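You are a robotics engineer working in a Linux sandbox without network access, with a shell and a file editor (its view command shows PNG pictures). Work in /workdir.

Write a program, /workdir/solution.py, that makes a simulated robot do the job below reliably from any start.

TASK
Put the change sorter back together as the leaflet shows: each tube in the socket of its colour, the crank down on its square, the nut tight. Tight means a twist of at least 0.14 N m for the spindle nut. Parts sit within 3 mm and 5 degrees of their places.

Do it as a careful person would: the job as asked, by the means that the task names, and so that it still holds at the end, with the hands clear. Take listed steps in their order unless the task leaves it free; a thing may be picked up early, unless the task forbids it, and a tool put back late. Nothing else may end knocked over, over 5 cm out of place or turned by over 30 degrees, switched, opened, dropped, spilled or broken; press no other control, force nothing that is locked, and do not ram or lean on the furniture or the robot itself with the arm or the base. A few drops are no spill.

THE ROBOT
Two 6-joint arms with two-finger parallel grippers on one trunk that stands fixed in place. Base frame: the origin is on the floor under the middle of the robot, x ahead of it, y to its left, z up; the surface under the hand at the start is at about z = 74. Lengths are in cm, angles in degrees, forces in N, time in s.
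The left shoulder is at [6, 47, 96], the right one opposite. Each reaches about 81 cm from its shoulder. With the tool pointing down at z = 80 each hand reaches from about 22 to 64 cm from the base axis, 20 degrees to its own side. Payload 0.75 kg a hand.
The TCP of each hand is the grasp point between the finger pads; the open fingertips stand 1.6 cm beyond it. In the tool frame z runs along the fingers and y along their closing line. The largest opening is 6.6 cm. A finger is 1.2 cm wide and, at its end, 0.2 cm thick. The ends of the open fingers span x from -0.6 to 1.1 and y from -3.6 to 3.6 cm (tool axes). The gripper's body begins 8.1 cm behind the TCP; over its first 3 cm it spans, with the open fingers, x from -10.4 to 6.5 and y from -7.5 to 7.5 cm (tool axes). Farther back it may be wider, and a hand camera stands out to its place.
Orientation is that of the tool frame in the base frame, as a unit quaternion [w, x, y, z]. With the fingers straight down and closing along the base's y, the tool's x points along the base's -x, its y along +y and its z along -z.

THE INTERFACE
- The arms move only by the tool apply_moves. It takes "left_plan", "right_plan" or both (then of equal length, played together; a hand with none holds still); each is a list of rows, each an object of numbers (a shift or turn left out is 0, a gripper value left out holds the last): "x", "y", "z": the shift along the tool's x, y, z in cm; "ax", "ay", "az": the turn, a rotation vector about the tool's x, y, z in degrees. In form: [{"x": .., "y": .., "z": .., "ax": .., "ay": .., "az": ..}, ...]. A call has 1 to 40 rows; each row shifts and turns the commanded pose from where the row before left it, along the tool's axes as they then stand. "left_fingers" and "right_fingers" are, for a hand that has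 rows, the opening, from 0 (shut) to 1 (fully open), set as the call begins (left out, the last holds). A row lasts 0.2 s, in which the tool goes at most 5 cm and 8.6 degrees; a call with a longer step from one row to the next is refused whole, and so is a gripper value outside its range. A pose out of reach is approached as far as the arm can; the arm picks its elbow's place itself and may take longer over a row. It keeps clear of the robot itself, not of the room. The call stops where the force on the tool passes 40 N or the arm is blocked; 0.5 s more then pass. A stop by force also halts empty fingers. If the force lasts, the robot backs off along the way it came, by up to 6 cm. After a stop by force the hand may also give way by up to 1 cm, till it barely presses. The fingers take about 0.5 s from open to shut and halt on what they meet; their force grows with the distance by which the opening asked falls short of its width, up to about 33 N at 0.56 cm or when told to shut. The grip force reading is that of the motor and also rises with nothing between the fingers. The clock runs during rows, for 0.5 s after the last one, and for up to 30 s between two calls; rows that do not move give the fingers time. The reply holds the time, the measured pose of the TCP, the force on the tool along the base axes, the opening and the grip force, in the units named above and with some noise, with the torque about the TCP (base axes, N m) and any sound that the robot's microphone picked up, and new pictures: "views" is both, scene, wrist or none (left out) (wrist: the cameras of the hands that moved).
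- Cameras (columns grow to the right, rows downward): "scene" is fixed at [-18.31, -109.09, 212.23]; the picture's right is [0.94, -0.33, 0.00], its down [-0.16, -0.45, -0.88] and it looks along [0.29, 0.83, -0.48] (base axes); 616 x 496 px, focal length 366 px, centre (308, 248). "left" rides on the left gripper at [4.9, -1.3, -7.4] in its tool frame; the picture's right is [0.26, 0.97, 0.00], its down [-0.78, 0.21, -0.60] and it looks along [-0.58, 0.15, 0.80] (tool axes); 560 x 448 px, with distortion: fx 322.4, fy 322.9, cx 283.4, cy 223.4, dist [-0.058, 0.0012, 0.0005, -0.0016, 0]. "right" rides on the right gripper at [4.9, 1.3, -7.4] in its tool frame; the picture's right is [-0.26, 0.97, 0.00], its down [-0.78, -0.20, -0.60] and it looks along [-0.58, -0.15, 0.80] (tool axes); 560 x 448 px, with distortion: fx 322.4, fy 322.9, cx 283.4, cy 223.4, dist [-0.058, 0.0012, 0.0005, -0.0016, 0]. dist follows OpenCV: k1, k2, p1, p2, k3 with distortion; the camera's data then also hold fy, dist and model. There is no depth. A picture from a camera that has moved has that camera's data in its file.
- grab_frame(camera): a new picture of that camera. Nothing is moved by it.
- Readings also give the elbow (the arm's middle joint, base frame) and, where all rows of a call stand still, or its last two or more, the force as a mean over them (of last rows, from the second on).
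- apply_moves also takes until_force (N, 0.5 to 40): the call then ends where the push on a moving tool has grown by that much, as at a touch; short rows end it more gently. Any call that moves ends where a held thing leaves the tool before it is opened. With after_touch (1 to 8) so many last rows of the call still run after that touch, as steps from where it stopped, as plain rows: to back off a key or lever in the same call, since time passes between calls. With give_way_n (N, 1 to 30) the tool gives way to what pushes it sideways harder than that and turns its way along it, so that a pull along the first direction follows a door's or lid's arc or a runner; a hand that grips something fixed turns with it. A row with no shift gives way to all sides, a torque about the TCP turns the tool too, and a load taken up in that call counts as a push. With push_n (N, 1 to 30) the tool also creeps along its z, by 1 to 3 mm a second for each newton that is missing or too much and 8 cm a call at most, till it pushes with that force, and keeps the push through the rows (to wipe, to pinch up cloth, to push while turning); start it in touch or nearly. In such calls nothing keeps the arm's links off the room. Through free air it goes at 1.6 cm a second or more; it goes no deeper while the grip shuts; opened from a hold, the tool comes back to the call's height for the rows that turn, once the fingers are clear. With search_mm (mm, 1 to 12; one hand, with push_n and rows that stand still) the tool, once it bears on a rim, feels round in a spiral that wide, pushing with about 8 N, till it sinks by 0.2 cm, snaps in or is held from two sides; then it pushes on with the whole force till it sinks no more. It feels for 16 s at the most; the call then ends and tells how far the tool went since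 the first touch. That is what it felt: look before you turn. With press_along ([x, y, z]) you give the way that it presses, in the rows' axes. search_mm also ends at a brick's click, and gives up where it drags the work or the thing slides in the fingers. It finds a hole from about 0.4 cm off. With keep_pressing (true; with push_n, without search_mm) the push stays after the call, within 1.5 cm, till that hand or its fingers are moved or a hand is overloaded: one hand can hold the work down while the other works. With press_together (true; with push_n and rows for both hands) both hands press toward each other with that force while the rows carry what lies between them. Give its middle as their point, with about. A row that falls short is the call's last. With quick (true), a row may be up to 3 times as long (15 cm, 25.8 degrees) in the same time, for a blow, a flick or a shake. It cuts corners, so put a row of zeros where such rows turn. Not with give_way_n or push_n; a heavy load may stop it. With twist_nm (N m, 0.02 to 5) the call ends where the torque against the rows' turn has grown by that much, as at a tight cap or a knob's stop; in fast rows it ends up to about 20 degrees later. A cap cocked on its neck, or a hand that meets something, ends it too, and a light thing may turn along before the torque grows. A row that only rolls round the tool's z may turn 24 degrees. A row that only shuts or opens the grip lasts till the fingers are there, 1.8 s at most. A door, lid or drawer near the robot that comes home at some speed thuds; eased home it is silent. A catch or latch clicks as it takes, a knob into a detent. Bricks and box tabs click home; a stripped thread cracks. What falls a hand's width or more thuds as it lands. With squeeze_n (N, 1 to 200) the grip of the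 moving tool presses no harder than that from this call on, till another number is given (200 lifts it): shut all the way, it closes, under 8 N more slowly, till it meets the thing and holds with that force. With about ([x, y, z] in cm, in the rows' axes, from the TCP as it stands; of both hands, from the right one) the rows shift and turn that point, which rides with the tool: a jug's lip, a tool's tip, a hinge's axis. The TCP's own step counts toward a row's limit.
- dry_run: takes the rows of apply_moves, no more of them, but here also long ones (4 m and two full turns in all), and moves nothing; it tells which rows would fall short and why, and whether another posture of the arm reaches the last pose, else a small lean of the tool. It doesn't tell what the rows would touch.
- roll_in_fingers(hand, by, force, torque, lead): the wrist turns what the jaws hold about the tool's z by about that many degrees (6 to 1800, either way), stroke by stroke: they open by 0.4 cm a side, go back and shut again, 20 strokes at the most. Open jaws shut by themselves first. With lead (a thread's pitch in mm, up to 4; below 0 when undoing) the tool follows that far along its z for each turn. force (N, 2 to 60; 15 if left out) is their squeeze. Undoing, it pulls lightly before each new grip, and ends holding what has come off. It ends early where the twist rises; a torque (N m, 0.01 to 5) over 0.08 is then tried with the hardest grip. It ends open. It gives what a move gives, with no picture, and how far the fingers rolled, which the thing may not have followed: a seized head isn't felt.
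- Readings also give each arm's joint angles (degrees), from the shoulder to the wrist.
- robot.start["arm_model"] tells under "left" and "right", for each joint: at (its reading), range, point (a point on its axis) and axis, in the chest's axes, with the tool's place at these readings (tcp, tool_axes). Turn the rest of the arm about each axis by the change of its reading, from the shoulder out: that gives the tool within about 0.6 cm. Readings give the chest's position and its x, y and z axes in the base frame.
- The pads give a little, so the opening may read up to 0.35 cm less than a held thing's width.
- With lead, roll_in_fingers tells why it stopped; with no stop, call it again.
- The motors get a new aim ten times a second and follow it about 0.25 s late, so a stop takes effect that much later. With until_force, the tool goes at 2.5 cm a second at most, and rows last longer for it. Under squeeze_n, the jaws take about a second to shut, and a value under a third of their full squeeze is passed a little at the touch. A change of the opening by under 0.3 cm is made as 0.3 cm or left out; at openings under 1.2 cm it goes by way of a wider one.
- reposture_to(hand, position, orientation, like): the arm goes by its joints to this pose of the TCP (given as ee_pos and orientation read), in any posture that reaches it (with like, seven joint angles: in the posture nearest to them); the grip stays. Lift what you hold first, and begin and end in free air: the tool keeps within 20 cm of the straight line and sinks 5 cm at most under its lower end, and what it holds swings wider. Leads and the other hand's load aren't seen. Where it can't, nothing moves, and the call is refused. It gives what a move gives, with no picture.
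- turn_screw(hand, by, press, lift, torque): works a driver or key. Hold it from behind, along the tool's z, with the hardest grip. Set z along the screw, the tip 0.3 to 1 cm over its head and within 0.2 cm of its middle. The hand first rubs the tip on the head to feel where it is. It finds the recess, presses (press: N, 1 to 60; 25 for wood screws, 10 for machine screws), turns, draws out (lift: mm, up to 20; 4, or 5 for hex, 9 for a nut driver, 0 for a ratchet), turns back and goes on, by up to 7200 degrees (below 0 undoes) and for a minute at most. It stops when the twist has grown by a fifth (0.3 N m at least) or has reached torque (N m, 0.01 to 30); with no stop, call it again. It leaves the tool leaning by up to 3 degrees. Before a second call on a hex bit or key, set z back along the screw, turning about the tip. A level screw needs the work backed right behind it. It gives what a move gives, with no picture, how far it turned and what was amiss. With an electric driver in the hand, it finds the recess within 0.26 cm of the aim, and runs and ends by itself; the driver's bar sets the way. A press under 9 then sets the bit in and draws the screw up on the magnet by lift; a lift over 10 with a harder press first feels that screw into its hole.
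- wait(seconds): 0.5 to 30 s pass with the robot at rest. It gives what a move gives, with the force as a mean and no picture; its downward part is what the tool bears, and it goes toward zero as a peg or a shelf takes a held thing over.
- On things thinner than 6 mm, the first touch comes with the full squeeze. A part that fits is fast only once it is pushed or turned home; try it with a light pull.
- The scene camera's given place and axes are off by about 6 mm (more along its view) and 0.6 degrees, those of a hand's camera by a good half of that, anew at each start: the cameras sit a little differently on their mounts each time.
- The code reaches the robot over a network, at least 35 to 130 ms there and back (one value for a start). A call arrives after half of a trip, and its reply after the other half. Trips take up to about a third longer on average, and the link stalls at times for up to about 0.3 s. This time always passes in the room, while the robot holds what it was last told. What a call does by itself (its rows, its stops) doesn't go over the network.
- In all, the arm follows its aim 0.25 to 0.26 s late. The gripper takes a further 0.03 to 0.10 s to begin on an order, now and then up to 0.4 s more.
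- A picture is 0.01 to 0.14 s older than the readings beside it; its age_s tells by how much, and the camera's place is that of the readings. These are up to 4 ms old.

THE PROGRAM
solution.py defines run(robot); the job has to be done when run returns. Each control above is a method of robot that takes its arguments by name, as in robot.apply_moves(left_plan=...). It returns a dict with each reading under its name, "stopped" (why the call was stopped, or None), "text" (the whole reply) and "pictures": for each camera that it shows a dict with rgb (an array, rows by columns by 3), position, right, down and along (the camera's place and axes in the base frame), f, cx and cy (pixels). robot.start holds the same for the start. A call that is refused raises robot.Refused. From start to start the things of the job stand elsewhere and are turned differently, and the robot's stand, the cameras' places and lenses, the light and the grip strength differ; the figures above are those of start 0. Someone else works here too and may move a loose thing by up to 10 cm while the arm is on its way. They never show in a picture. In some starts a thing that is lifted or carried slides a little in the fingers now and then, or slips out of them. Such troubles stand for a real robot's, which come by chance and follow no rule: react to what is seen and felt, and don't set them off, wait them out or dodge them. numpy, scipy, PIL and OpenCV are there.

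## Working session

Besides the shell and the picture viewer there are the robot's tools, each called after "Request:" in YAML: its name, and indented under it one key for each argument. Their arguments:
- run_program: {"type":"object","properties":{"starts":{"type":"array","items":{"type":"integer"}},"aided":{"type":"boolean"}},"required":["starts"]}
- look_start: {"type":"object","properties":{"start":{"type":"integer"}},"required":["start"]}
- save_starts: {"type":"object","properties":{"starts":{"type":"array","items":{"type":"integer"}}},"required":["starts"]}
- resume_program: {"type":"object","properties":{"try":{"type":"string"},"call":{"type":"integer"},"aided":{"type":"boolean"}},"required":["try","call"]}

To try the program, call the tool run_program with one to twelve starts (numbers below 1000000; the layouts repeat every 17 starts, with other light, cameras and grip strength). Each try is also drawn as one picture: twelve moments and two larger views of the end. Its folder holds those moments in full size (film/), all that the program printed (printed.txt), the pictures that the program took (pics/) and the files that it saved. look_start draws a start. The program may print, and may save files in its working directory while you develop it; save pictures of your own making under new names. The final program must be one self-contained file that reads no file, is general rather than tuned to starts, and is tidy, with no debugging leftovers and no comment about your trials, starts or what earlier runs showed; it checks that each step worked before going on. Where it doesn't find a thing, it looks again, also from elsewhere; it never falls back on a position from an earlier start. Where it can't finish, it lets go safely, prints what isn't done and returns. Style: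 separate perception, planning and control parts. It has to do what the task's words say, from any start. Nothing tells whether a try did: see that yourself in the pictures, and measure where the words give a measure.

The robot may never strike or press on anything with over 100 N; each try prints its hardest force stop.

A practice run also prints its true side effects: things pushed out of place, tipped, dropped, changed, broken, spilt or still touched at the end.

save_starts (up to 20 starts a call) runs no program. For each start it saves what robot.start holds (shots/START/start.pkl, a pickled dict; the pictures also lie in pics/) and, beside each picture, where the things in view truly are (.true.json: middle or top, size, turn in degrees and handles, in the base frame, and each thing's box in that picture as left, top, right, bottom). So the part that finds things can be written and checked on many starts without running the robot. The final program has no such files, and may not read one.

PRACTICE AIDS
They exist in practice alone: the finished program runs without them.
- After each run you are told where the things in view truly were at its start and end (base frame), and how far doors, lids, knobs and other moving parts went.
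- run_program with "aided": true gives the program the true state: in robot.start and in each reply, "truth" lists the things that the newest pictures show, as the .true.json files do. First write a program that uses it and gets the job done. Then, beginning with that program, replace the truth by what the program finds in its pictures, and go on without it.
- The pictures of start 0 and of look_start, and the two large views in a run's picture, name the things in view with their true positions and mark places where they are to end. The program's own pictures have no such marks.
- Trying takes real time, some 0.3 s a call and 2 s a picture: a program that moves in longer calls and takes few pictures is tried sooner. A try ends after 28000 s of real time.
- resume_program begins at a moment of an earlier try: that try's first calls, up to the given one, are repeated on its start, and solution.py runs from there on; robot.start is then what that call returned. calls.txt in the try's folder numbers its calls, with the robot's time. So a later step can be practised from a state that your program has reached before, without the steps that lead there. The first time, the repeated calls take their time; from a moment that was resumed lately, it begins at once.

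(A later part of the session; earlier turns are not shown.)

```bash
cd /workdir; cat src/j_assembly.py
```

```text
# =============================================================================
# Control: the steps of the job
# =============================================================================

class Assembly:
    """Takes each part to its seat, in the leaflet's order."""

    ATTEMPTS, TRIES_TO_A_GRASP = 16, 3
    SHIELD_TIPS = np.arange(-48, 49, 6)

    def __init__(self, bench):
        self.bench, self.world = bench, bench.world

    def prepare(self):
        for arm in self.bench.arms.values():
            arm.take_over()
        self.bench.look(*HANDS)
        self.bench.survey()
        self.bench.front = min(self.bench.points_on(name, 200)[:, 0].min() for name in PARTS)

    def is_seated(self, name, seat):
        """Whether a part is, as last seen, down on a seat all round."""
        if not (self.world.knows(name) and self.world.knows(seat.host)) or self.world.holders[name] in HANDS:
            return False
        part, offset = PARTS[name], inverse(seat.pose) @ self.world.pose(name, seat.host)
        offset = shift(z=np.clip(-offset[2, 3], 0, seat.thread)) @ offset
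        level = part.key[1][2]
        points = [(0, 0, level), *product(*zip(part.shape.low[:2], part.shape.high[:2]), [level])]
        moves = transform(offset, np.array(points)) - points
        return (np.abs(moves[:, 2]).max() < 0.4 and np.linalg.norm(moves[0]) < 0.5
                and abs(wrap(yaw_of(offset), seat.turns)) < 10)

    def plan(self, name):
        """The transfer that takes a part to its seat, or nearer to it."""
        bench, world, seat = self.bench, self.world, SEATS[name]
        part, pose, obstacles = PARTS[name], world.pose(name), bench.obstacles(without=[name])
        linkages, fallen = world.linkages.values(), lean_of(pose) > FALLEN
        any_way = part._replace(grasps=[*part.grasps, *part.righting.grasps])
        if name == 'disc':
            seat = looking_ahead(linkages, world.pose(seat.host), seat, PARTS['crank'], SEATS['crank'])
        task = pose, world.pose(seat.host), seat, obstacles
        if name == 'shield':
            task = linkages, any_way if fallen else part, *task, self.SHIELD_TIPS
            direct = plan_transfer(*task)
            if direct.cost < 25:
                return direct
            best = cheapest([direct, plan_passing(*task)])
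            if best.hand is None and fallen:
                return plan_transfer(*task[:3], world.pose('stand'), STAND_SEAT, *task[5:])
            return best
        direct = plan_transfer(linkages, part, *task)
        if direct.cost < 9 and not fallen:
            return direct
        detour = NO_TRANSFER if fallen else plan_relay(linkages, part, *task, bench.random)
        if detour.hand is None and (fallen or direct.hand is None):
            detour = plan_righting(linkages, any_way, pose, obstacles, bench.random)
        return detour if detour.cost + 3 * (not fallen) < direct.cost else direct

    def take_hold(self, name, transfer):
        """Shuts the fingers on a part; returns its pose in the hand."""
        bench, world, hand, grasp = self.bench, self.world, transfer.hand, transfer.grasp
        arm, linkage, holder = bench.arms[hand], world.linkages[hand], world.holders[name]
        note('pick', name, hand, transfer.cost, 'lean %.0f tip %.0f' % (180 - lean_of(grasp.pose), transfer.tip), transfer.seat and transfer.seat.host)

        def taken():
            return world.pose(name) @ transfer.offset @ tipping(grasp, transfer.tip)

        def tool(back):
            return taken() @ grasp.pose @ shift(z=-back)

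        postures = linkage.solve(np.array([tool(APPROACH), tool(0)]))
        if holder not in HANDS:
            bench.make_way(hand, postures)
        if not bench.travel(hand, postures[0], grasp.opening, holder not in HANDS):
            raise Trouble(f'no way to the {name}')
        if name not in bench.look(hand):
            bench.vision.misses[name] += 1
            raise Trouble(f'the {name} is not where it was')
        if np.isinf(station_costs(linkage, [grasp], taken()[None], LIFT, bench.obstacles(without=[name]), leeway=0.2)):
            raise Trouble(f'the {name} has been moved')
        bench.glide(hand, tool(3.5))
        bench.look(hand)
        if bench.vision.misses[name]:
            raise Trouble(f'the {name} is not where it was')
        bench.settle(hand, tool(1.0), 0.15, tries=2)
        bench.glide(hand, tool(0), 0.4, learn=False)
        miss = pose_twist(inverse(world.pose(hand)) @ tool(0)) * [1, 0, 1, 0, 1, 0]
        if transfer.tip:
            if lean_of(world.pose(name)) > FALLEN:
                arm.shut(10)
            x, y, z = ((world.pose(name) @ transfer.offset - taken()) @ grasp.hinge)[:3, 3]
            bench.glide(hand, shift(x, y, max(z, 0)) @ tool(0), 0.5, learn=False)
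        arm.shut()
        note('grip', name, arm.opening, grasp.width, miss)
        if not max(grasp.width - 0.6, 0.08) < arm.opening < grasp.width + 0.35:
            bench.vision.misses[name] += 1
            raise Trouble(f'the fingers missed the {name}')
        return twist_pose(miss) @ inverse(grasp.pose)

    def pick(self, name, transfer):
        """Takes hold of a part and lifts it clear."""
        bench, world, hand, grasp = self.bench, self.world, transfer.hand, transfer.grasp
        holder = world.holders[name]
        world.put(name, hand, self.take_hold(name, transfer), 0)
        pivot = adjoint(shift(*grasp.pose[:3, 3]))
        world.loosen(name, world.play(name, 0.15, 0.04) + pivot @ covariance(0, (0, 0, PARTS[name].swivel)) @ pivot.T)
        if holder in HANDS:
            bench.arms[holder].set_fingers(grasp.opening)
            bench.back_off(holder)
        else:
            way = world.pose(name) @ grasp.hinge if transfer.tip else np.eye(4)
            bench.glide(hand, shift(*LIFT * way[:3, 2]) @ world.pose(hand), 1.0)
        bench.look(hand)

    def pass_on(self, name, meeting, transfer):
        """Holds a part out at this pose, where the other hand takes it."""
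        giver = self.world.holders[name]
        if not self.bench.travel(giver, self.world.linkages[giver].solve(meeting @ self.world.pose(giver, name))):
            raise Trouble(f'no way to pass the {name} on')
        self.bench.look(giver)
        self.pick(name, transfer)

    def deliver(self, name, seat):
        """Takes a held part to a seat; if its grasp is no good for that, back to the table."""
        delivery = Delivery(self.bench, name, seat)
        if np.isinf(delivery.cost):
            delivery = Delivery(self.bench, name, self.parking(name))
        delivery.approach()
        checkpoint('hover ' + name)
        try:
            delivery.insert()
        except Trouble as trouble:
            note('trouble in seat', trouble)
            if self.grips(delivery.hand, name):
                delivery.rise_to(rise_over(delivery.seat))
                raise
        delivery.release()
        self.confirm(delivery)

    def confirm(self, delivery):
        """Looks, if need be from several sides, whether a part has gone into its place."""
        bench, name = self.bench, delivery.name
        seen = name in bench.look(*delivery.cameras)
        for hand in (delivery.hand, OTHER_HAND[delivery.hand], delivery.hand):
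            note('released', name, seen, pose_twist(delivery.offset()), self.is_seated(name, delivery.seat))
            if seen and (delivery.seat.host == 'table' or self.is_seated(name, delivery.seat)):
                return
            delivery.expect(0.5)
            seen = bench.inspect(hand, name)
        if not seen:
            bench.vision.lose(name)

    def parking(self, name):
        """A seat where a held part can be left."""
        if name == 'shield':
            return STAND_SEAT
        part, obstacles = PARTS[name], self.bench.obstacles(without=[name])
        seats = table_seats(part, (*part.righting.tilts, *part.righting.sides), obstacles, self.bench.random, 20)
        linkage = self.world.linkages[self.world.holders[name]]
        parked = plan_set_down(linkage, grasp_on(self.world, name), seats, obstacles)
        if np.isinf(parked.cost):
            raise Trouble(f'no room to set the {name} down')
        return parked.seat

    def grips(self, hand, name):
        thinnest = min(grasp.width for grasp in (*PARTS[name].grasps, *PARTS[name].righting.grasps))
        return self.bench.arms[hand].opening > max(thinnest - 0.6, 0.08)

    def recover(self):
        """Brings the hands, and what is known of them, back to a safe state."""
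        bench, world = self.bench, self.world
        for hand, arm in bench.arms.items():
            arm.hold()
            for name in bench.held(hand):
                if not self.grips(hand, name):
                    bench.vision.lose(name)
            room = bench.obstacles().arm_clearance(world.linkages[hand], arm.joints, bench.carried(hand))
            if room < 1.5 and not bench.held(hand):
                arm.set_fingers(min(arm.opening + 1.0, FULL_OPENING))
                bench.back_off(hand)

    def drag(self, drag):
        """Draws the base along by one of its posts."""
        bench, world, hand = self.bench, self.world, drag.transfer.hand
        bench.make_way(hand, world.linkages[hand].solve(drag.places @ drag.transfer.grasp.pose))
        self.take_hold('base', drag.transfer)
        grip = world.pose(hand, 'base')
        try:
            if gap(world.pose('base'), drag.places[0])[0] > 0.8:
                raise Trouble('the base has been moved')
            tools = world.pose('base') @ inverse(drag.places[0]) @ drag.places @ grip
            bench.arms[hand].follow(bench.reach(hand, tools), learn=False)
            note('dragged', pose_twist(inverse(tools[-1]) @ world.pose(hand)), bench.arms[hand].reply[hand + '_force'])
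            bench.glide(hand, world.pose(hand), learn=False)
        finally:
            world.put('base', 'table', upright(world.pose(hand) @ inverse(grip)), on_table(1.0, 5))
            bench.arms[hand].set_fingers(drag.transfer.grasp.opening)
            bench.back_off(hand)
        if not bench.inspect(hand, 'base'):
            bench.vision.lose('base')
        note('base', world.knows('base') and pose_twist(inverse(drag.places[-1]) @ world.pose('base')))

    def clear_away(self, name, places):
        """Moves a part to a spot on the table that the base does not pass on its way through these places."""
        obstacles = self.bench.obstacles(without=[name])
        # Hung under the table, the base takes up the spots and hinders no hand.
        obstacles.bodies += [(PARTS['base'].shape, place @ DOWN) for place in places[::-3]]
        transfer = plan_righting(self.world.linkages.values(), PARTS[name], self.world.pose(name),
                                 obstacles, self.bench.random)
        if transfer.hand is None:
            raise Trouble(f'no room for the {name}')
        self.pick(name, transfer)
        self.deliver(name, transfer.seat)

    def load(self):
        """The base and the parts on it, by name, as bodies in its frame."""
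        return {name: (PARTS[name].shape, self.world.pose(name, 'base')) for name in self.world.parts()
                if 'base' in (name, self.world.holders[name])}

    def move_base(self, ease):
        """Draws the base nearer and round if this measure of its pose is below 0."""
        bench, world = self.bench, self.world
        for _ in range(self.ATTEMPTS):
            try:
                bench.survey()
                note('facing', world.pose('base')[:2, 3], yaw_of(world.pose('base')), ease(world.pose('base')))
                if ease(world.pose('base')) > 0:
                    return
                for name in bench.held('left') + bench.held('right'):
                    self.deliver(name, self.parking(name))
                bench.survey()
                load = self.load()
                loose = {name: (PARTS[name].shape, world.pose(name)) for name in SEATS if name not in (*load, 'shield')}
                drag = plan_drag(world.linkages.values(), world.pose('base'), ease, load.values(), loose,
                                 bench.obstacles(without=[*load, *loose]))
                if drag.places is None:
                    return
                if drag.blockers:
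                    self.clear_away(drag.blockers[0], drag.places)
                else:
                    self.drag(drag)
            except Trouble as trouble:
                print(f'While moving the base: {trouble}.')
                note('trouble', trouble)
                self.recover()

    def bring_within_reach(self, name):
        """Looks again at a part that offers no grasp and, if it lies on the base, moves the base for it."""
        bench, world, part = self.bench, self.world, PARTS[name]
        if not bench.inspect('left' if world.pose(name)[1, 3] > 0 else 'right', name):
            return
        middle = transform(world.pose(name, 'base'), part.shape.centre[None])[0]
        if (np.abs(middle) < PARTS['base'].shape.high).all() and 'rail' not in bench.vision.fitted:
            world.hand_over(name, 'base', 0)
            others = Obstacles(0, [body for other, body in self.load().items() if other != name])
            self.move_base(ease_of_rider(world.linkages.values(), part, world.pose(name, 'base'), others))

    def find_square(self):
        """Looks how the disc stands, since it turns freely on the spindle."""
        bench, world = self.bench, self.world
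        points = transform(world.pose('disc'), HUB_SQUARE.samples)
        hands = sorted(HANDS, key=lambda hand: np.linalg.norm(world.pose(hand)[:3, 3] - points[0]))
        for hand, may_stay in zip([*hands[:1], *hands], (True, False, False)):
            if bench.view(hand, points, np.ones(len(points)), NEAR_VIEW._replace(may_stay=may_stay)):
                bench.look(hand)
                if bench.vision.find_square(bench.pictures[0]):
                    return

    def refit_tubes(self):
        """Sets in again any tube that has been knocked in its socket, for as long as the rail is not on."""
        bench, vision = self.bench, self.bench.vision
        for name in TUBES:
            if (name in vision.fitted and 'rail' not in vision.fitted and vision.misses[name]
                    and not any(bench.inspect(hand, name) for hand in HANDS) and vision.misses[name] > 1):
                print(f'The {name} is no longer in its place.')
                del vision.fitted[name]
                vision.lose(name)
                self.fit(name)

    def fit(self, name):
        """Works on a part, from wherever it is found to be, until it is seen in its seat."""
        bench, world, seat, tries = self.bench, self.world, SEATS[name], 0
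        for _ in range(self.ATTEMPTS):
            try:
                if not any(map(bench.held, HANDS)):
                    self.refit_tubes()
                bench.survey()
                if self.is_seated(name, SEATS[name]):
                    world.hand_over(name, SEATS[name].host, 0)
                    if SEATS[name].thread:
                        Tightening(bench).run()
                    bench.vision.fitted[name] = world.pose(name, 'base')
                    return
                if name in TUBES:
                    self.move_base(ease_of_seats)
                if world.holders[name] not in HANDS:
                    if name == 'crank':
                        self.find_square()
                    transfer = self.plan(name)
                    if transfer.hand is None:
                        self.bring_within_reach(name)
                        raise Trouble('there was no grasp for it')
                    seat, tries = transfer.seat, 0
                    self.pick(name, transfer)
                    if transfer.passing:
                        self.pass_on(name, *transfer.passing)
                if tries:
                    world.unsettle(0.3)
                tries += 1
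                self.deliver(name, seat if tries <= self.TRIES_TO_A_GRASP else self.parking(name))
            except Trouble as trouble:
                print(f'While fitting the {name}: {trouble}.')
                note('trouble', trouble)
                self.recover()
        raise Defeat(f'the {name} could not be fitted')

    def centre_crank(self):
        """Puts the crank square on the disc again if it has been turned since it was fitted."""
        turned = yaw_of(inverse(self.bench.vision.fitted['crank']) @ self.world.pose('crank', 'base'))
        note('crank turned', turned)
        for _ in range(3 if abs(turned) > 2 else 0):
            try:
                self.bench.survey()
                return Centring(self.bench).run()
            except Trouble as trouble:
                print(f'While centring the crank: {trouble}.')
                self.recover()

    def withdraw(self):
        """Sets down what the hands still hold, and takes them clear of the work."""
        self.bench.wary = False
        for _ in range(3):
            try:
                self.recover()
                for hand in HANDS:
                    for name in self.bench.held(hand):
                        self.deliver(name, self.parking(name))
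                if all([self.bench.rest(hand) for hand in HANDS]):
                    return
            except Trouble as trouble:
                print(f'While clearing the hands: {trouble}.')

    def run(self):
        """Does the job as far as it can; returns the parts that are not fitted."""
        pending = list(SEATS)
        try:
            self.prepare()
            checkpoint('surveyed')
            self.move_base(ease_of_seats)
            pending[:len(TUBES)] = plan_order(self.world.linkages.values(), self.world.pose('base'))
            for name in list(pending):
                self.fit(name)
                pending.remove(name)
                checkpoint('done ' + name)
            self.centre_crank()
            for hand in HANDS:
                self.bench.inspect(hand, 'base')
        except (Trouble, Defeat) as reason:
            print(f'Stopped: {reason}.')
        self.withdraw()
        return [name for name, seat in SEATS.items()
                if name in pending or self.bench.vision.misses[name] > 2 or not self.is_seated(name, seat)]


def run(robot):
    undone = Assembly(Workbench(robot)).run()
    print('Not done: ' + ', '.join(undone) + '.' if undone else 'The change sorter is together and its nut is tight.')
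```

```bash
cd /workdir; sed -n 288,330p src/d_world.py
```

```text
            worth += 0.3 * np.nansum(np.clip(first - second - 0.25, -1, 1)[shown]) / max(shown.sum(), 4)
        return worth

    def guesses(self, point, doubt):
        """The poses about a seed, with their covariances, that best match the newest picture."""
        shape, key, view = self.part.shape, shift(*self.part.key[1]), self.views[0]
        poses = shift(*point) @ self.turns @ inverse(key)
        lowest = transform(poses, shape.samples)[..., 2].min(1)
        guesses = []
        for pose in poses[lowest > -0.2 * shape.radius - 1.5 * doubt[2, 2] ** 0.5]:
            spread = covariance(0, 9)
            spread[:3, :3] = pose[:3, :3].T @ doubt @ pose[:3, :3]
            spread = adjoint(key) @ spread @ adjoint(key).T
            near, score = seek_outline(shape, inverse(view.camera) @ pose, spread, view.picture,
                                       self.others(view, pose), self.random)
            guesses.append((score + self.marks_worth(view, view.camera @ near), view.camera @ near, spread))
        return [guess[1:] for guess in sorted(guesses, key=lambda guess: -guess[0])[:16]]

    def refine(self, pose, spread, homes):
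        """Fits a guess to all the pictures, twice over."""
        shape = self.part.shape
        for widening in (1, 0.3):
            doubt, sightings = widening * spread, []
            for view in self.views[::-1]:
                expected, doubt = inverse(view.camera) @ pose, doubt + self.CAMERA_ERROR
                others = self.others(view, pose)
                near, score = seek_outline(shape, expected, doubt, view.picture, others, self.random)
                seen = fit_outline(shape, near, expected, doubt, view.picture, others) if np.isfinite(score) else None
                sightings += [seen] if seen else []
                if is_good(seen):
                    pose, doubt = view.camera @ seen.pose, np.linalg.inv(np.linalg.inv(doubt) + seen.information)
        marks = sum(self.marks_worth(view, pose) for view in self.views)
        worths = np.array([worth_of(seen) for seen in sightings if is_good(seen)])
        host = next((host for host, home in homes.items()
                     if gap(home, pose)[0] < 0.5 and lean_of(pose) < 8), 'table')
        marked = marks > 0.08 or not self.part.marks or host != 'table'
        sure = (worths > 0.36).sum() >= 2 if marked else marks >= 0 and (worths > 0.55).sum() >= 3
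        self.log.append((marks, sightings))
        return self.Fit(marks + sum(map(worth_of, sightings)) + 0.03 * pose[2, 2], pose, host,
                        sure and not any(map(is_bad, sightings)))

    def add(self, picture):
        """Takes in a picture; returns the fit of the part, once it is sure."""
```

```bash
cd /workdir; cat src/e_planning.py
```

```text
# =============================================================================
# Planning
# =============================================================================

APPROACH = 7.0      # how far behind a grasp the hand stops to look
LIFT = 4.0          # how far a part is lifted from where it stood
HOVER = 1.2         # how far above its first touch a part is held to be looked at
OPEN_ROOM = 2.2     # how far from everything a hand stays while it travels
STROKE_WORTH = 800  # the cost of a stroke, times its span

# The spans of distance, and of angle from the vertical, from which to look.
ViewStyle = namedtuple('ViewStyle', 'distances slants may_stay')
SURVEY_VIEW = ViewStyle((38, 46), (0, 30), False)
CLOSE_VIEW = ViewStyle((22, 36), (5, 35), False)
SEARCH_VIEW = ViewStyle((28, 40), (20, 45), False)
SIDE_VIEW = ViewStyle((20, 42), (35, 75), True)
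NEAR_VIEW = ViewStyle((15, 21), (25, 50), True)

# offset: how the part's frame is turned, by its symmetry, for the grasp; tip: how far the part is tipped into it;
# passing: a pose in the air, and the transfer by which the other hand takes the part on from there.
Transfer = namedtuple('Transfer', 'cost hand grasp offset tip seat passing',
                      defaults=[None, None, np.eye(4), 0, None, None])
NO_TRANSFER = Transfer(np.inf)
# transfer: the hand and its grasp on a post; places: the poses that the base takes; blockers: the parts in its way.
Drag = namedtuple('Drag', 'transfer places blockers')


class Obstacles:
    """The table, and the bodies and balls that a hand has to keep clear of.

    table is the level of its top, and front the least x to which it is known to reach.
    """

    def __init__(self, table, bodies, balls=None, front=-np.inf):
        self.table, self.bodies, self.balls, self.front = table, bodies, balls, front

    def clearance(self, centres, radii):
        """Least gap, up to 3 cm, that each set of balls leaves to the obstacles."""
        def gaps_to(centre, radius):
            return np.sqrt(np.abs(squares - points @ (2 * centre) + centre @ centre)) - radii - radius

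        points = centres.reshape(-1, 3)
        radii, squares = np.broadcast_to(radii, centres.shape[:-1]).ravel(), np.einsum('ni,ni->n', points, points)
        gaps = np.minimum(points[:, 2] - self.table + 0.4 - radii, 3.0)
        for shape, pose in self.bodies:
            near = np.flatnonzero(gaps_to(transform(pose, shape.centre[None])[0], shape.radius) < 3)
            local = transform(inverse(pose), points[near])
            inside = (np.maximum(shape.low - local, local - shape.high) < 3 + radii[near, None]).all(1)
            near, local = near[inside], local[inside]
            if len(near):
                gaps[near] = np.minimum(gaps[near], shape.distance(local) - radii[near])
        if self.balls is not None:
            for centre, radius in zip(*self.balls):
                gaps = np.minimum(gaps, gaps_to(centre, radius) - 3.0)
        return gaps.reshape(centres.shape[:-1]).min(-1)

    def hides(self, points, eye):
        """Which of the points something hides from the eye."""
        rays = unit(eye - points)
        hidden = np.zeros(len(points), bool)
        for shape, pose in self.bodies:
            local = transform(inverse(pose), np.vstack([points + 0.5 * rays, eye]))
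            hidden |= shape.hides(local[:-1], local[-1])
        if self.balls is not None:
            offsets = self.balls[0][:, None] - points
            along = np.clip((offsets * rays).sum(2), 0, np.linalg.norm(eye - points, axis=1))
            misses = np.linalg.norm(offsets - along[..., None] * rays, axis=2)
            hidden |= (misses < self.balls[1][:, None] + 0.4).any(0)
        return hidden

    def arm_clearance(self, linkage, joints, carried):
        """Least gap that an arm leaves in each of the postures, with the balls that its tool carries."""
        postures = joints.reshape(-1, 6)
        batches = np.array_split(postures, len(postures) * len(carried) // 40000 + 1)
        gaps = [self.clearance(*linkage.balls(batch, carried)) for batch in batches]
        return np.concatenate(gaps).reshape(joints.shape[:-1])


def equivalents(pose, period):
    """The pose turned about its z by each multiple of the period."""
    return pose @ turn('z', np.arange(0, 360, period))


def station_costs(linkage, grasps, poses, rise, obstacles=None, letting_go=False, leeway=0.0):
    """Cost of each grasp (rows) on a part at each pose (columns), with the way to and from it.

    It is high near the ends of the arm's reach and near obstacles, and infinite beyond the leeway.
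    """
    if len(grasps) > 1 and len(grasps) * len(poses) > 3000:
        halves = grasps[:len(grasps) // 2], grasps[len(grasps) // 2:]
        return np.vstack([station_costs(linkage, half, poses, rise, obstacles, letting_go, leeway) for half in halves])
    tools = poses[None] @ np.array([grasp.pose for grasp in grasps])[:, None]
    joints = linkage.solve(np.array([tools, tools @ shift(z=-2.5), tools @ shift(z=-APPROACH), shift(z=rise) @ tools]))
    margin = np.minimum(joint_margin(joints) + 10 * leeway, 2 * (spare_reach(joints) + leeway))
    costs = np.where(margin > 0.3, 12 / (np.maximum(margin, 0) + 1) + (joints[..., 3] / 90) ** 2, np.inf).max(0)
    if obstacles is not None:
        openings = np.array([release_opening(grasp.width) if letting_go else grasp.opening for grasp in grasps])
        for opening in np.unique(openings):
            chosen = np.isfinite(costs) & (openings == opening)[:, None]
            room = obstacles.arm_clearance(linkage, joints[:, chosen], hand_balls(opening)).min(0)
            costs[chosen] += np.where(room + leeway > 0.02, 4 * np.maximum(1 - room / 0.8, 0) ** 2, np.inf)
    return costs


def release_opening(width):
    return max(width + 0.6, 1.3)


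def rise_over(seat):
    """How far above its place a part is held to be looked at."""
    return max([ledge.height for ledge in seat.ledges], default=0) + HOVER


def seat_costs(linkage, grasps, host, seat, obstacles=None, leeway=0.0):
    """Cost of each grasp (rows) at each of a seat's equal places (columns).

    Also the span of the clockwise stroke that is best made from there, which is none without a thread.
    """
    lowest = seat.slide - seat.thread
    targets = equivalents(host @ seat.pose @ shift(z=lowest), seat.turns) @ seat.stance
    costs = station_costs(linkage, grasps, targets, rise_over(seat) - lowest, obstacles, True, leeway)
    if not seat.thread:
        return costs + seat.awkwardness, np.zeros_like(costs)
    spans = np.arange(0, 181, seat.turns)
    worst = np.maximum.accumulate([np.roll(costs, span // seat.turns, 1) for span in spans])[spans >= 40]
    totals = STROKE_WORTH / spans[spans >= 40, None, None] + 2 * worst
    return totals.min(0), spans[spans >= 40][totals.argmin(0)]


def looking_ahead(linkages, host, seat, next_part, next_seat):
    """The seat, with the cost of each of its equal places for the part that goes onto this one."""
    costs = np.array([min(seat_costs(linkage, next_part.grasps, place, next_seat)[0].min() for linkage in linkages)
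                      for place in equivalents(host @ seat.pose, seat.turns)]).clip(0, 20)
    return seat._replace(awkwardness=costs - costs.min())


def cheapest(transfers):
    return min([NO_TRANSFER, *transfers], key=lambda transfer: transfer.cost)


def tipping(grasp, tips):
    """How a part turns between the pads of a grasp as it is tipped by this angle, or by each of these."""
    level = (inverse(grasp.hinge) @ grasp.pose @ shift(z=0.6))[2, 3]
    return grasp.hinge @ about((0, 0, level), turn('x', tips)) @ inverse(grasp.hinge)


def plan_picks(linkage, part, pose, obstacles, tips=(0,)):
    """The ways, best first, in which a hand can pick a part up, tipping it by one of the tips."""
    offsets, picks = equivalents(np.eye(4), part.symmetry), []
    tipped = [grasp._replace(pose=turned @ grasp.pose) for grasp in part.grasps for turned in tipping(grasp, tips)]
    costs = station_costs(linkage, tipped, pose @ offsets, LIFT, obstacles).reshape(-1, len(tips), len(offsets))
    for grasp, table in zip(part.grasps, costs + np.abs(tips)[:, None] / 2):
        i, j = np.unravel_index(table.argmin(), table.shape)
        if np.isfinite(table[i, j]):
            picks.append(Transfer(table[i, j] / 2 + grasp.cost, linkage.hand, grasp, offsets[j], tips[i]))
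    return sorted(picks, key=lambda pick: pick.cost)


def plan_transfer(linkages, part, pose, host, seat, obstacles, tips=(0,)):
    """The best hand and grasp to take a part from its pose to a seat."""
    transfers = []
    for linkage in linkages:
        picks = plan_picks(linkage, part, pose, obstacles, tips)
        if picks:
            costs = seat_costs(linkage, [pick.grasp for pick in picks], host, seat, obstacles)[0].min(1)
            transfers += [pick._replace(cost=pick.cost + cost, seat=seat) for pick, cost in zip(picks, costs)]
    return cheapest(transfers)


def hand_gaps(first, second):
    """The gap that two hands leave between them, for each first (rows) and each second grasp (columns)."""
    balls = hand_balls(3.0, coarse=True)
    these, those = (transform(np.array([grasp.pose for grasp in grasps]), balls[:, :3]) for grasps in (first, second))
    return np.array([(np.linalg.norm(those[:, :, None] - centres, axis=3) - balls[:, 3:] - balls[:, 3]).min((1, 2))
                     for centres in these])


def plan_passing(linkages, part, pose, host, seat, obstacles, tips=(0,)):
    """A transfer in which one hand picks a part up and passes it to the other."""
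    meetings = np.concatenate([equivalents(shift(x, y, obstacles.table + 17 + abs(tilt) / 18), ROUND) @ turn('y', tilt)
                               for x, y, tilt in product((24, 30), (-8, 0, 8), (0, 90, -90))])
    transfers = []
    for giver, taker in permutations(linkages):
        picks = plan_picks(giver, part, pose, obstacles, tips)
        ends = seat_costs(taker, part.grasps, host, seat, obstacles)[0].min(1) + [grasp.cost for grasp in part.grasps]
        gives, takes = [pick.grasp for pick in picks], [grasp for grasp, end in zip(part.grasps, ends) if end < np.inf]
        if not (gives and takes):
            continue
        giving = station_costs(giver, gives, meetings, 0) + [[pick.cost] for pick in picks] + lean_of(meetings) / 15
        taking = station_costs(taker, takes, meetings, LIFT) + ends[ends < np.inf, None]
        pairs, choices = np.argwhere(hand_gaps(gives, takes) > 3.0), []
        for k in range(len(meetings)):
            totals = giving[pairs[:, 0], k] + taking[pairs[:, 1], k]
            usable = np.flatnonzero(totals < np.inf)
            choices += [(totals[pair], *pairs[pair], k) for pair in usable[np.argsort(totals[usable])[:60]]]
        for cost, i, j, k in sorted(choices)[:600]:
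            held = giver.solve(meetings[k] @ gives[i].pose)
            beside = Obstacles(obstacles.table, obstacles.bodies, giver.balls(held, hand_balls(0, coarse=True)))
            coming = taker.solve(meetings[k] @ takes[j].pose @ shift(z=-APPROACH))
            if (beside.arm_clearance(taker, coming, hand_balls(takes[j].opening)) > OPEN_ROOM + 0.4
                    and obstacles.clearance(transform(meetings[k], part.shape.samples), 0) > OPEN_ROOM + 0.6):
                second = Transfer(0, taker.hand, takes[j], seat=seat)
                transfers.append(picks[i]._replace(cost=cost, seat=seat, passing=(meetings[k], second)))
                break
    return cheapest(transfers)


def free_spots(part, obstacles, random):
    """Poses on the table, in its frame and in no order, where a part can stand with room all round."""
    spots = np.array([(x, y, 0) for x in np.arange(max(obstacles.front + 3, 27), 58, 2) for y in range(-42, 43, 2)])
    extent = np.linalg.norm(part.shape.samples[:, :2], axis=1).max()
    room = Obstacles(0, obstacles.bodies).clearance((spots + [0, 0, obstacles.table + 1])[:, None], extent)
    return shift(*random.permutation(spots[room > np.interp(extent, [3, 7], [2.9, 1.2])]).T)


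def plan_relay(linkages, part, pose, host, seat, obstacles, random):
    """A transfer to a spot on the table from which a second one reaches the seat."""
    table, spots = shift(z=obstacles.table), free_spots(part, obstacles, random)
    between_arms = sorted(spots[35:], key=lambda spot: spot[0, 3] + 1.2 * abs(spot[1, 3]))[:70:2]
    spots = equivalents(np.reshape([*spots[:35], *between_arms], (-1, 1, 4, 4)), ROUND)
    legs = np.full((2, spots.shape[0] * spots.shape[1]), np.inf)
    for linkage in linkages:
        ends = (station_costs(linkage, part.grasps, equivalents(pose, part.symmetry), LIFT, obstacles),
                seat_costs(linkage, part.grasps, host, seat, obstacles)[0])
        for leg, end in zip(legs, ends):
            costs = end.min(1) + [grasp.cost for grasp in part.grasps]
            chosen = [i for i in np.argsort(costs)[:40] if np.isfinite(costs[i])]
            if chosen:
                middle = station_costs(linkage, [part.grasps[i] for i in chosen], table @ np.concatenate(spots), LIFT)
                np.minimum(leg, (middle + costs[chosen, None]).min(0), out=leg)
    totals = legs.reshape(2, len(spots), -1, part.symmetry // ROUND).min(2).sum(0)
    best = NO_TRANSFER
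    for i in np.argsort(totals.min(1))[:12]:
        spot = spots[i, totals[i].argmin()]
        first = plan_transfer(linkages, part, pose, table, Seat('table', spot, part.symmetry), obstacles)
        cost = max(first.cost, plan_transfer(linkages, part, table @ spot, host, seat, obstacles).cost)
        if cost < best.cost:
            best = first._replace(cost=cost)
    return best


def table_seats(part, tilts, obstacles, random, count):
    """Seats at so many free spots of the table, turned every way, for a part at each of the tilts."""
    spots = equivalents(free_spots(part, obstacles, random)[:count, None], 30).reshape(-1, 4, 4)
    return [Seat('table', spot, 360, stance=stance) for stance, spot in product(part.shape.resting(tilts), spots)]


def plan_set_down(linkage, grasp, seats, obstacles):
    """The best of these seats on the table for a part that is held by this grasp."""
    if not seats:
        return NO_TRANSFER
    places = shift(z=obstacles.table) @ np.array([seat.pose @ seat.stance for seat in seats])
    costs = station_costs(linkage, [grasp], places, LIFT, obstacles, True)[0] + lean_of(places) / 15
    return Transfer(costs.min(), linkage.hand, grasp, seat=seats[costs.argmin()])


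def plan_righting(linkages, part, pose, obstacles, random):
    """A transfer that sets a fallen part on its foot or, failing that, lays it so that the next one can."""
    def laying(pose, seats):
        transfers = []
        for linkage in linkages:
            for pick in plan_picks(linkage, part, pose, obstacles)[:24]:
                end = plan_set_down(linkage, pick.grasp, seats, obstacles)
                transfers.append(pick._replace(cost=pick.cost + end.cost, seat=end.seat))
        return cheapest(transfers)

    footings = table_seats(part, part.righting.tilts, obstacles, random, 8)
    best = laying(pose, footings)
    sides = table_seats(part, part.righting.sides, obstacles, random, 20) if best.cost > 15 else []
    for _ in range(8 if sides else 0):
        turning = laying(pose, [sides[i] for i in random.permutation(len(sides))[:12]])
        if turning.hand:
            then = laying(shift(z=obstacles.table) @ turning.seat.pose @ turning.seat.stance, footings)
            best = cheapest([best, turning._replace(cost=turning.cost + then.cost)])
    return best


def plan_order(linkages, pose):
    """The tubes in the order in which they are best set into a base at this pose: the most hemmed in first."""
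    def strain(name):
        bodies = [(PARTS[other].shape, pose @ SEATS[other].pose) for other in waiting if other != name]
        grasps, obstacles = PARTS[name].grasps, Obstacles(pose[2, 3], [*bodies, (PARTS['base'].shape, pose)])
        costs = [seat_costs(linkage, grasps, pose, SEATS[name], obstacles)[0].min(1) for linkage in linkages]
        return max(np.add(costs, [grasp.cost for grasp in grasps]).min(), 6)

    waiting, order = list(TUBES), []
    while waiting:
        order.insert(0, min(reversed(waiting), key=strain))
        waiting.remove(order[0])
    return order


def ease_of_seats(pose):
    """How easily the arms reach the seats of a base at this pose: below 0 if it is too far off or faces away."""
    facing = abs(wrap(yaw_of(pose) - 90)) - np.interp(pose[0, 3], [30, 42, 50, 58], [-60, 0, 48, 72])
    return min(facing / 15, (58.5 - pose[0, 3]) / 4)


def ease_of_rider(linkages, part, pose, obstacles):
    """The same measure for a part that lies on the base, with its pose and the obstacles in the base's frame."""
    grasps = []
    for grasp in (*part.grasps, *part.righting.grasps):
        tools, balls = equivalents(pose, part.symmetry) @ grasp.pose, hand_balls(grasp.opening)
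        room = obstacles.clearance(transform(tools, balls[:, :3]), balls[:, 3])
        grasps += [grasp._replace(pose=tool) for tool in tools[room > 0.12]]

    def ease(base):
        costs = [station_costs(linkage, grasps, base[None], LIFT).min() for linkage in linkages if grasps]
        return min(ease_of_seats(base) + 0.5, 2 - min(costs, default=np.inf) / 4)

    return ease


def dragged(pose, post, step, ease):
    """The poses of the base as a post is drawn along by such steps, until the ease reaches 1; or None."""
    places = [pose]
    while ease(places[-1]) < 1:
        if len(places) > 24:
            return None
        lever = places[-1][:3, :3] @ post
        angle = np.degrees(np.cross(lever, step)[2] / (FOOT_CIRCLE ** 2 + lever @ lever))
        places.append(shift(*step) @ about(places[-1][:3, 3] + lever, turn('z', angle)) @ places[-1])
    return np.array(places)


def plan_drag(linkages, pose, ease, load, loose, obstacles):
    """The best way to draw the base within reach by a post.

    load holds the bodies that go along, in the base's frame, and loose, by name, those that could make way.
    """
    def is_in_way(body):
        gaps = Obstacles(0, [body]).clearance(transform(places, rim), 0)
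        return gaps.min() < min(gaps[0], 1.5) - 0.3

    rim = PARTS['base'].shape.samples[PARTS['base'].shape.samples[:, 2] < POST_TOP]
    drags = [Drag(NO_TRANSFER, None, [])]
    for (post, grasps), heading in product(POST_GRASPS.items(), range(90, 271, 15)):
        places = dragged(pose, post, turn('z', heading)[:3, 0], ease)
        if places is None or any(map(is_in_way, obstacles.bodies)):
            continue
        blockers = [name for name, body in loose.items() if is_in_way(body)]
        staying = [*obstacles.bodies, *(body for name, body in loose.items() if name not in blockers)]
        for linkage in linkages:
            costs = np.array([grasp.cost + len(places) / 2 + 12 * len(blockers) for grasp in grasps])
            for place in places[[0, len(places) // 2, -1]]:
                around = Obstacles(obstacles.table, [*staying, *((shape, place @ local) for shape, local in load)])
                costs += station_costs(linkage, grasps, place[None], 0, around)[:, 0] / 3
            drags.append(Drag(Transfer(costs.min(), linkage.hand, grasps[costs.argmin()]), places, blockers))
    return min(drags, key=lambda drag: drag.transfer.cost)


def plan_route(linkage, start, goal, carried, obstacles):
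    """Way points in joint angles that lead clear of the obstacles to the goal, or None."""
    def room(first, second):
        return obstacles.arm_clearance(linkage, linkage.line(first, second, 1.5, 5.0), carried).min()

    def exits(joints, *steps):
        """Postures in the open that are reached from this one by such steps up, inward and back along the tool."""
        tool, here = linkage.tool(joints), obstacles.arm_clearance(linkage, joints, carried)
        inward = unit(SHOULDER[linkage.hand][:2] - tool[:2, 3])
        options = linkage.solve(np.array([shift(*(back * inward), up) @ tool @ shift(z=-draw)
                                          for up, back, draw in product(*steps)]))
        options[0] = joints
        options = options[joint_margin(options) > min(joint_margin(joints) - 0.1, 1)]
        options = options[obstacles.arm_clearance(linkage, options, carried) > OPEN_ROOM + 0.2]
        return [option for option in options if room(joints, option) > min(here - 0.35, 1.5)]

    def gateways(joints):
        return (exits(joints, (0, 3, 7, 12, 18, 26), (0, 7, 16), (0, 6))
                or exits(joints, range(0, 13, 2), np.arange(0, 8, 1.5), range(0, 9, 2))[:10])

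    def effort(route):
        """How far the joints go, and how far the tool gets above the table and towards its edge."""
        stops = np.array([start, *route, goal])
        x, _, z = linkage.tool(np.linspace(stops[:-1], stops[1:], 4))[..., :3, 3].T
        return (np.linalg.norm(np.diff(stops, axis=0)[:, :5], axis=1).sum()
                + 2 * z.mean() + 15 * np.maximum(obstacles.front + 7 - x, 0).mean())

    routes = sorted(map(list, product(gateways(start), gateways(goal))), key=effort)
    routes = routes[:20] + routes[20::5] + [[out, resting_joints(linkage), into] for out, into in routes[::11]]
    for route in routes:
        if all(room(first, second) > OPEN_ROOM for first, second in zip(route, route[1:])):
            return route + [goal]
    return None


def resting_joints(linkage):
    return linkage.solve(shift(24, 48 * SIDE[linkage.hand], 108) @ DOWN)


def plan_view(linkage, joints, lens, points, weights, style, obstacles, random, across=None):
    """Joint angles, best first, at which the hand's camera sees the most of the points.

    With across, the place of another camera, views that cross its line of sight are preferred.
    """
    def worth(cameras):
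        """What each point (columns) is worth in the picture of each camera (rows), if nothing hides it."""
        sights = cameras[:, None, :3, 3] - points
        ranges = np.linalg.norm(sights, axis=2)
        slants = np.degrees(np.arccos(sights[..., 2] / ranges))
        return (weights * lens.sees(transform(inverse(cameras), points), fingers, 15)
                * np.minimum(style.distances[0] / ranges, 1) * (slants < style.slants[1] + 18))

    count, middle = 5000, np.average(points, 0, weights)
    aims = points[random.choice(len(points), count, p=weights / weights.sum())]
    aims += random.uniform(0, 1, (count, 1)) * (middle - aims)
    cameras = (shift(*aims.T) @ turn('z', random.uniform(0, 360, count))
               @ turn('y', 180 - random.uniform(*style.slants, count))
               @ turn('z', random.uniform(0, 360, count))
               @ shift(z=-random.uniform(*style.distances, count))
               @ turn('x', random.uniform(-18, 4, count)))
    mount = CAMERA_MOUNT[linkage.hand]
    angles = linkage.solve(cameras @ inverse(mount))
    usable = (joint_margin(angles) > 8) & (cameras[:, 0, 3] > 22) & (np.abs(cameras[:, 1, 3]) < 58)
    usable[usable] = obstacles.arm_clearance(linkage, angles[usable], hand_balls(FULL_OPENING)) > 2.9
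    angles = angles[usable]
    if style.may_stay and obstacles.arm_clearance(linkage, joints, hand_balls(FULL_OPENING)) > 2.0:
        angles = np.vstack([angles, joints])
    cameras = linkage.tool(angles) @ mount

    fingers = lens.cover([(inverse(mount), FULL_OPENING)], 12)
    totals = np.concatenate([worth(batch).sum(1) for batch in np.array_split(cameras, 10)])
    travel = np.abs(angles - joints).max(1, initial=0)
    ease = np.where(travel > 0, 1 - travel / 500, 1.2)
    if across is not None:
        crossing = np.cross(unit(cameras[:, :3, 3] - middle), unit(across - middle))
        ease *= 0.3 + np.linalg.norm(crossing, axis=1)
    scores = {i: ease[i] * (worth(cameras[i, None]) * ~obstacles.hides(points, cameras[i, :3, 3])).sum()
              for i in np.argsort(-totals * ease)[:60]}
    return [angles[i] for i in sorted(scores, key=scores.get, reverse=True)[:6]]
```

```bash
cd /workdir; cat src/h_delivery.py src/f_control.py
```

```text
# =============================================================================
# Control: setting a part into its seat
# =============================================================================

def grasp_on(world, name):
    """The grasp by which a part is now held."""
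    hand = world.holders[name]
    return Grasp(world.pose(hand, name), world.openings[hand], FULL_OPENING, 0)


class Station:
    """A hand at work on a part over its seat, with the other camera watching. Heights count from the seat."""

    def __init__(self, bench, name, seat, grasps):
        """Chooses the best of each hand's grasps, and of the seat's equal places."""
        self.bench, self.world, self.name, self.seat = bench, bench.world, name, seat
        choices = []
        for hand, options in grasps.items():
            costs, spans = seat_costs(self.world.linkages[hand], options, self.world.pose(seat.host), seat,
                                      bench.obstacles(without=[name]), leeway=0.3)
            choices += [(costs[i, j], hand, options[i], spans[i, j], j) for i, j in enumerate(costs.argmin(1))]
        self.cost, self.hand, self.grasp, self.span, index = min(choices, key=lambda choice: choice[0] + choice[2].cost)
        self.place = equivalents(seat.pose, seat.turns)[index]
        self.arm, self.linkage = bench.arms[self.hand], self.world.linkages[self.hand]
        self.cameras = (self.hand,) if seat.host == 'table' else HANDS
        note('station', name, seat.host, self.hand, self.cost, self.span)

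    def frame(self):
        return self.world.pose(self.seat.host) @ self.place

    def grip(self):
        """The pose of the tool in the part's frame."""
        return self.grasp.pose

    def tool_at(self, height, aside=np.eye(4)):
        """The pose of the tool that holds the part at this height, and so far from over its place."""
        return self.frame() @ shift(z=height) @ aside @ self.seat.stance @ self.grip()

    def offset(self):
        """The part's pose, seen from its place."""
        return inverse(self.frame()) @ self.world.pose(self.name) @ inverse(self.seat.stance)

    def height(self):
        return self.offset()[2, 3]

    def ahead(self):
        """Postures that the arm is going to take."""
        low = self.tool_at(self.seat.slide, turn('z', -np.arange(0, self.span + 1, 15)))
        return self.linkage.solve(np.array([self.tool_at(rise_over(self.seat)), *low, *(low @ shift(z=-APPROACH))]))

    def watch(self):
        """Brings the other camera to where it sees the seat and the part, most of all its outer ends."""
        if self.seat.host == 'table':
            return
        own, base = PARTS[self.name].shape.samples, self.bench.points_on('base', 90)
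        radii = np.linalg.norm(own[:, :2], axis=1)
        own = own[self.bench.random.choice(len(own), 50, p=radii ** 8 / (radii ** 8).sum())]
        own = transform(self.frame() @ shift(z=self.seat.ledges[-1].height + 0.5), own)
        nearness = 1 / (3 + np.linalg.norm(base - self.frame()[:3, 3], axis=1)) ** 2
        weights = np.r_[np.full(len(own), 1 / len(own)), nearness / nearness.sum()]
        self.bench.view(OTHER_HAND[self.hand], np.vstack([own, base]), weights, SIDE_VIEW,
                        self.world.pose(self.hand + ' camera')[:3, 3], ahead=self.ahead())

    def look(self, slide):
        """Looks at the part and the base, which a slide of that length may have nudged."""
        self.world.loosen('base', on_table(slide / 3, slide))
        self.bench.look(*self.cameras)
        if self.bench.vision.misses['base'] >= 2:
            raise Trouble('the base is not where it was')


class Delivery(Station):
    """Takes a held part to a seat and sets it in."""

    # The way past a ledge: the share of its lead (or draw), the height over it, the share of its tilt, the press in N.
    LANDING = [(1, 0.2, 1, 0), (1, 0, 1, 0), (0.3, -0.05, 1, 0.4), (-0.3, -0.1, 1, 0.7), (-0.7, -0.1, 1, 0.7),
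               (-1, -0.1, 1, 0.7), (-1, -0.15, 1, 0.8), (-0.5, -0.2, 0.5, 0.8), (0, -0.3, 0, 0.8)]
    TRIES = 8

    def __init__(self, bench, name, seat):
        super().__init__(bench, name, seat, {bench.world.holders[name]: [grasp_on(bench.world, name)]})

    def grip(self):
        return self.world.pose(self.hand, self.name)

    def is_past(self, ledge):
        corners = transform(self.offset(), np.pad(ledge.corners, [(0, 0), (0, 1)]))
        return corners[:, 2].max() < ledge.height - 0.25

    def look(self, slide):
        """Looks at the part, which may have slid that far in the fingers."""
        self.world.loosen(self.name, self.world.play(self.name, slide, slide / 4))
        super().look(slide)

    def pressing(self, tool, force):
        """Joint angles at which the tool presses the part down with this force."""
        joints = self.bench.reach(self.hand, tool)
        return joints + force * self.linkage.bend(joints, self.world.pose(self.name)[:3, 3])

    def approach(self):
        """Carries the part over its seat and brings the other camera to watch."""
        bench, hover = self.bench, rise_over(self.seat)
        stops = self.linkage.solve(np.array([self.tool_at(hover + rise) for rise in np.arange(HOVER, 11)]))
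        room = bench.obstacles(without=[self.name]).arm_clearance(self.linkage, stops, bench.carried(self.hand))
        bench.make_way(self.hand, self.ahead())
        best = (np.minimum(room, OPEN_ROOM + 0.3) - 9 * (joint_margin(stops) < 0)).argmax()
        if not bench.travel(self.hand, stops[best]):
            raise Trouble(f'no way to the seat of the {self.name}')
        self.watch()
        self.look(0.1)
        bench.glide(self.hand, self.tool_at(hover))
        self.look(0.03)

    def lower(self, height):
        """Lets the part down along its guides, a stretch at a time."""
        while self.height() > height + 2.4:
            before = self.height()
            self.bench.glide(self.hand, self.tool_at(max(before - 2.4, height + 1.0)), 0.5, learn=False)
            self.look(0.08)
            note('lower', self.name, pose_twist(self.offset()))
            if self.height() > before - 0.3:
                raise Trouble(f'the {self.name} jams')

    def land(self, ledge):
        """Feels the part past a ledge: its low edge goes in first and is drawn against its side."""
        bench, turns = self.bench, self.seat.turns
        ways = turn('z', np.arange(turns / 2, 360, turns))[:, :3, 0]
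        outward = ways[(ways @ inverse(self.frame())[:3] @ np.r_[SHOULDER[self.hand], 1]).argmin()] * (ledge.tilt != 0)
        for attempt in range(self.TRIES):
            stray = twist_pose(bench.random.normal(size=6) * min(attempt, 4) * [0.035, 0.035, 0, 0, 0, 0.006])

            def tool(share, rise, tilt):
                lead = share * (ledge.lead if share > 0 else ledge.draw)
                swing = lead / ledge.lead * ledge.swing * (-1) ** attempt
                turning = tilt * ledge.tilt * np.cross(outward, [0, 0, 1]) + [0, 0, swing]
                aside = twist_pose(np.r_[lead * outward, np.radians(turning)])
                return self.tool_at(ledge.height + rise, stray @ aside)

            bench.settle(self.hand, tool(1, 0.5, 1), 0.15, self.world.pose(self.name, self.hand)[:3, 3], 2)
            note('aimed', self.name, pose_twist(self.offset()))
            self.arm.follow([self.pressing(tool(*row[:3]), row[3]) for row in self.LANDING], learn=False)
            self.look(0.08)
            note('landed', self.name, attempt, pose_twist(self.offset()), self.height() - ledge.height, self.is_past(ledge))
            if self.is_past(ledge):
                return
            self.rise_to(ledge.height + 0.8)
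            self.look(0.05)
        raise Trouble(f'the {self.name} does not go in')

    def insert(self):
        """Takes the part past each ledge and down to its seat."""
        for ledge in self.seat.ledges:
            if not self.is_past(ledge):
                self.lower(ledge.height)
                self.land(ledge)
        self.lower(self.seat.slide)
        home = self.tool_at(min(self.seat.slide, self.height()))
        self.arm.follow([*self.bench.line_to(self.hand, home, 0.5), self.pressing(home, 0.6)], learn=False)
        note('home', self.name, pose_twist(self.offset()))
        if self.seat.thread:
            self.start_thread()

    def start_thread(self):
        """Gives the nut a first stroke, pressing it down, and tries with a light pull whether it has caught."""
        self.arm.shut(8)
        turns = turn('z', -np.linspace(0, self.span, int(self.span / 4)))
        self.arm.follow([self.pressing(tool, 1.5) for tool in self.tool_at(0, turns)], learn=False)
        sunk = self.height() < -0.35
        self.bench.glide(self.hand, self.tool_at(0.8, turns[-1]), 0.4, learn=False)
        self.look(0.15)
        note('pulled', pose_twist(self.offset()), sunk)
        if self.is_past(self.seat.ledges[0]):
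            return self.bench.glide(self.hand, self.tool_at(self.height(), turns[-1]), learn=False)
        if sunk:        # the nut slides over the thread only when it is upside down
            self.rise_to(rise_over(self.seat))
            over = about(PARTS[self.name].shape.centre, turn('x', 180))
            self.world.put(self.name, self.hand, self.world.pose(self.name, self.hand) @ over, covariance(0.1, 2))
        raise Trouble('the thread has not caught')

    def release(self):
        """Lets go of the part and draws the hand back."""
        self.place = self.place @ turn('z', yaw_of(self.offset()))
        self.arm.set_fingers(release_opening(self.arm.opening) + 0.2)
        self.expect(max(self.height(), 0))
        self.bench.back_off(self.hand)

    def expect(self, drop=0.0):
        """Takes it that the part has gone into its place from this height."""
        if self.seat.host == 'table':
            tilt = lean_of(self.seat.stance)
            pose = self.place @ self.seat.stance if tilt > FALLEN else self.place
            self.world.put(self.name, 'table', pose, on_table(0.3 + min(tilt / 50, 1), 3 + min(tilt / 5, 10), pose))
        else:
            self.world.put(self.name, self.seat.host, self.place,
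                           covariance((0.05, 0.05, 0.12 + drop / 3), (0.8, 0.8, 2)))
        self.bench.vision.misses[self.name] = 0

    def rise_to(self, height):
        rise = max(height - self.height(), 0.5)
        self.bench.glide(self.hand, shift(z=rise) @ self.world.pose(self.hand), 0.6, learn=False)


# =============================================================================
# Control
# =============================================================================

HARDEST = 200       # the squeeze that sets the fingers no limit


class Trouble(Exception):
    """A step did not go as planned, and may be tried again."""


class Defeat(Exception):
    """The job cannot be finished."""


class Arm:
    """Drives one soft arm in joint angles, making up for its sag and its friction."""

    SAG = np.array([0, 1.3, 0.5, 0, 0, 0])
    FRICTION = np.array([0.25, 0.3, 0.3, 0.2, 0.25, 0.2])
    LOADED_FRICTION = np.array([0, 0.5, 0.25, 0, 0, 0])
    MOST_LAG = np.array([1.0, 0.4])
    COMMAND_LOW = np.array([-174, -103, 15, -174, -104, -174])
    COMMAND_HIGH = np.array([174, 69.8, 177, 174, 125, 174])

    def __init__(self, robot, hand, on_reply):
        self.robot, self.hand, self.on_reply = robot, hand, on_reply
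        self.nominal = Linkage(hand)
        # By joint: what its sag and its friction differ from the model, and the covariance of the two.
        self.lags = np.zeros((6, 2))
        self.lag_spread = np.tile(np.diag([0.3, 0.15]) ** 2, (6, 1, 1))
        self.reply, self.opening = robot.start, robot.start[hand + '_gripper_width']
        self.command = self.joints = read_joints(hand, robot.start)

    def note(self, reply):
        self.reply, self.joints = reply, read_joints(self.hand, reply)
        self.opening = reply[self.hand + '_gripper_width']
        self.on_reply(reply)

    def _command_for(self, joints, heading=0):
        loads = joint_loads(joints)
        sag = self.SAG * loads + self.lags[:, 0]
        friction = self.FRICTION + self.LOADED_FRICTION * np.abs(loads) + self.lags[:, 1]
        return np.clip(joints - sag + friction * heading, self.COMMAND_LOW, self.COMMAND_HIGH)

    def _learn(self, start, goal, heading):
        """Corrects each moved joint's sag and friction by where it came to rest."""
        travel, miss, stretch = np.abs(goal - start), self.joints - goal, self.nominal.stretch(goal)
        # A nearly straight arm stops short of stretching out, which tells nothing about its joints.
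        miss -= np.interp(goal[2], [40, 55], [1, 0]) * (miss @ stretch) * stretch
        self.lag_spread += np.diag([0.2, 0.06]) ** 2 * min(travel[:5].max() / 40 + 0.004, 1)
        for joint in np.flatnonzero(np.abs(heading) == 1):
            row, spread = np.array([1, -heading[joint]]), self.lag_spread[joint]
            gain = spread @ row / (row @ spread @ row + 0.17 ** 2)
            lags = self.lags[joint] + gain * np.clip(miss[joint], -1, 1)
            self.lags[joint] = np.clip(lags, -self.MOST_LAG, self.MOST_LAG)
            self.lag_spread[joint] -= np.outer(gain, row @ spread)

    def take_over(self):
        """Sets the commanded pose outright, to where it holds the arm as it stands."""
        self.command = self._command_for(self.joints)
        pose = self.nominal.tool(self.command)
        orientation = np.roll(Rotation.from_matrix(pose[:3, :3]).as_quat(), 1)
        try:
            self.note(self.robot.reposture_to(hand=self.hand, position=pose[:3, 3].tolist(),
                                              orientation=orientation.tolist()))
        except self.robot.Refused:
            self.command = self.joints

    def _rows_to(self, command):
        """Rows from the last commanded pose to this one."""
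        rows = []
        for joints in self.nominal.line(self.command, command, 4.8, 8.3):
            twist = pose_twist(inverse(self.nominal.tool(self.command)) @ self.nominal.tool(joints))
            values = np.r_[twist[:3], np.degrees(twist[3:])].tolist()
            rows.append(dict(zip(('x', 'y', 'z', 'ax', 'ay', 'az'), values)))
            self.command = joints
        return rows

    def _send(self, rows, **options):
        for first in range(0, len(rows), 40):
            last = first + 40 >= len(rows)
            chosen = {key: value for key, value in options.items() if last or key != 'views'}
            try:
                self.note(self.robot.apply_moves(**{self.hand + '_plan': rows[first:first + 40]}, **chosen))
                stop = self.reply['stopped'] or ('out of reach' in self.reply['text'] and 'a row fell short')
            except self.robot.Refused as refusal:
                stop = refusal
            if stop:
                self.take_over()
                raise Trouble(f'the {self.hand} arm was stopped ({stop})')

    def follow(self, path, dwell=1, learn=True, relax=True, **options):
        """Moves through these joint angles, one to a row, then eases off so that no joint creeps on."""
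        start, rows, heading = self.joints, [], np.zeros(6)
        for previous, joints in zip([start, *path], path):
            heading = np.clip(heading + (joints - previous) / 0.12, -1, 1)
            rows += self._rows_to(self._command_for(joints, heading))
        rows += [{}] * dwell
        if relax:
            rows += self._rows_to(self._command_for(path[-1]))
        self._send(rows, **options)
        if learn:
            self._learn(start, path[-1], heading)

    def hold(self, rows=1, **options):
        """Stands still for some rows."""
        self._send([{}] * rows, **options)

    def set_fingers(self, opening, **options):
        self.hold(3, **{self.hand + '_fingers': min(opening / FULL_OPENING, 1.0)}, **options)

    def shut(self, squeeze=HARDEST):
        self.set_fingers(0, squeeze_n=squeeze)

    def twist(self):
        """The torque about the vertical on the tool, with the joints' friction in it."""
        return self.reply[self.hand + '_wrist_torque'][2]
```

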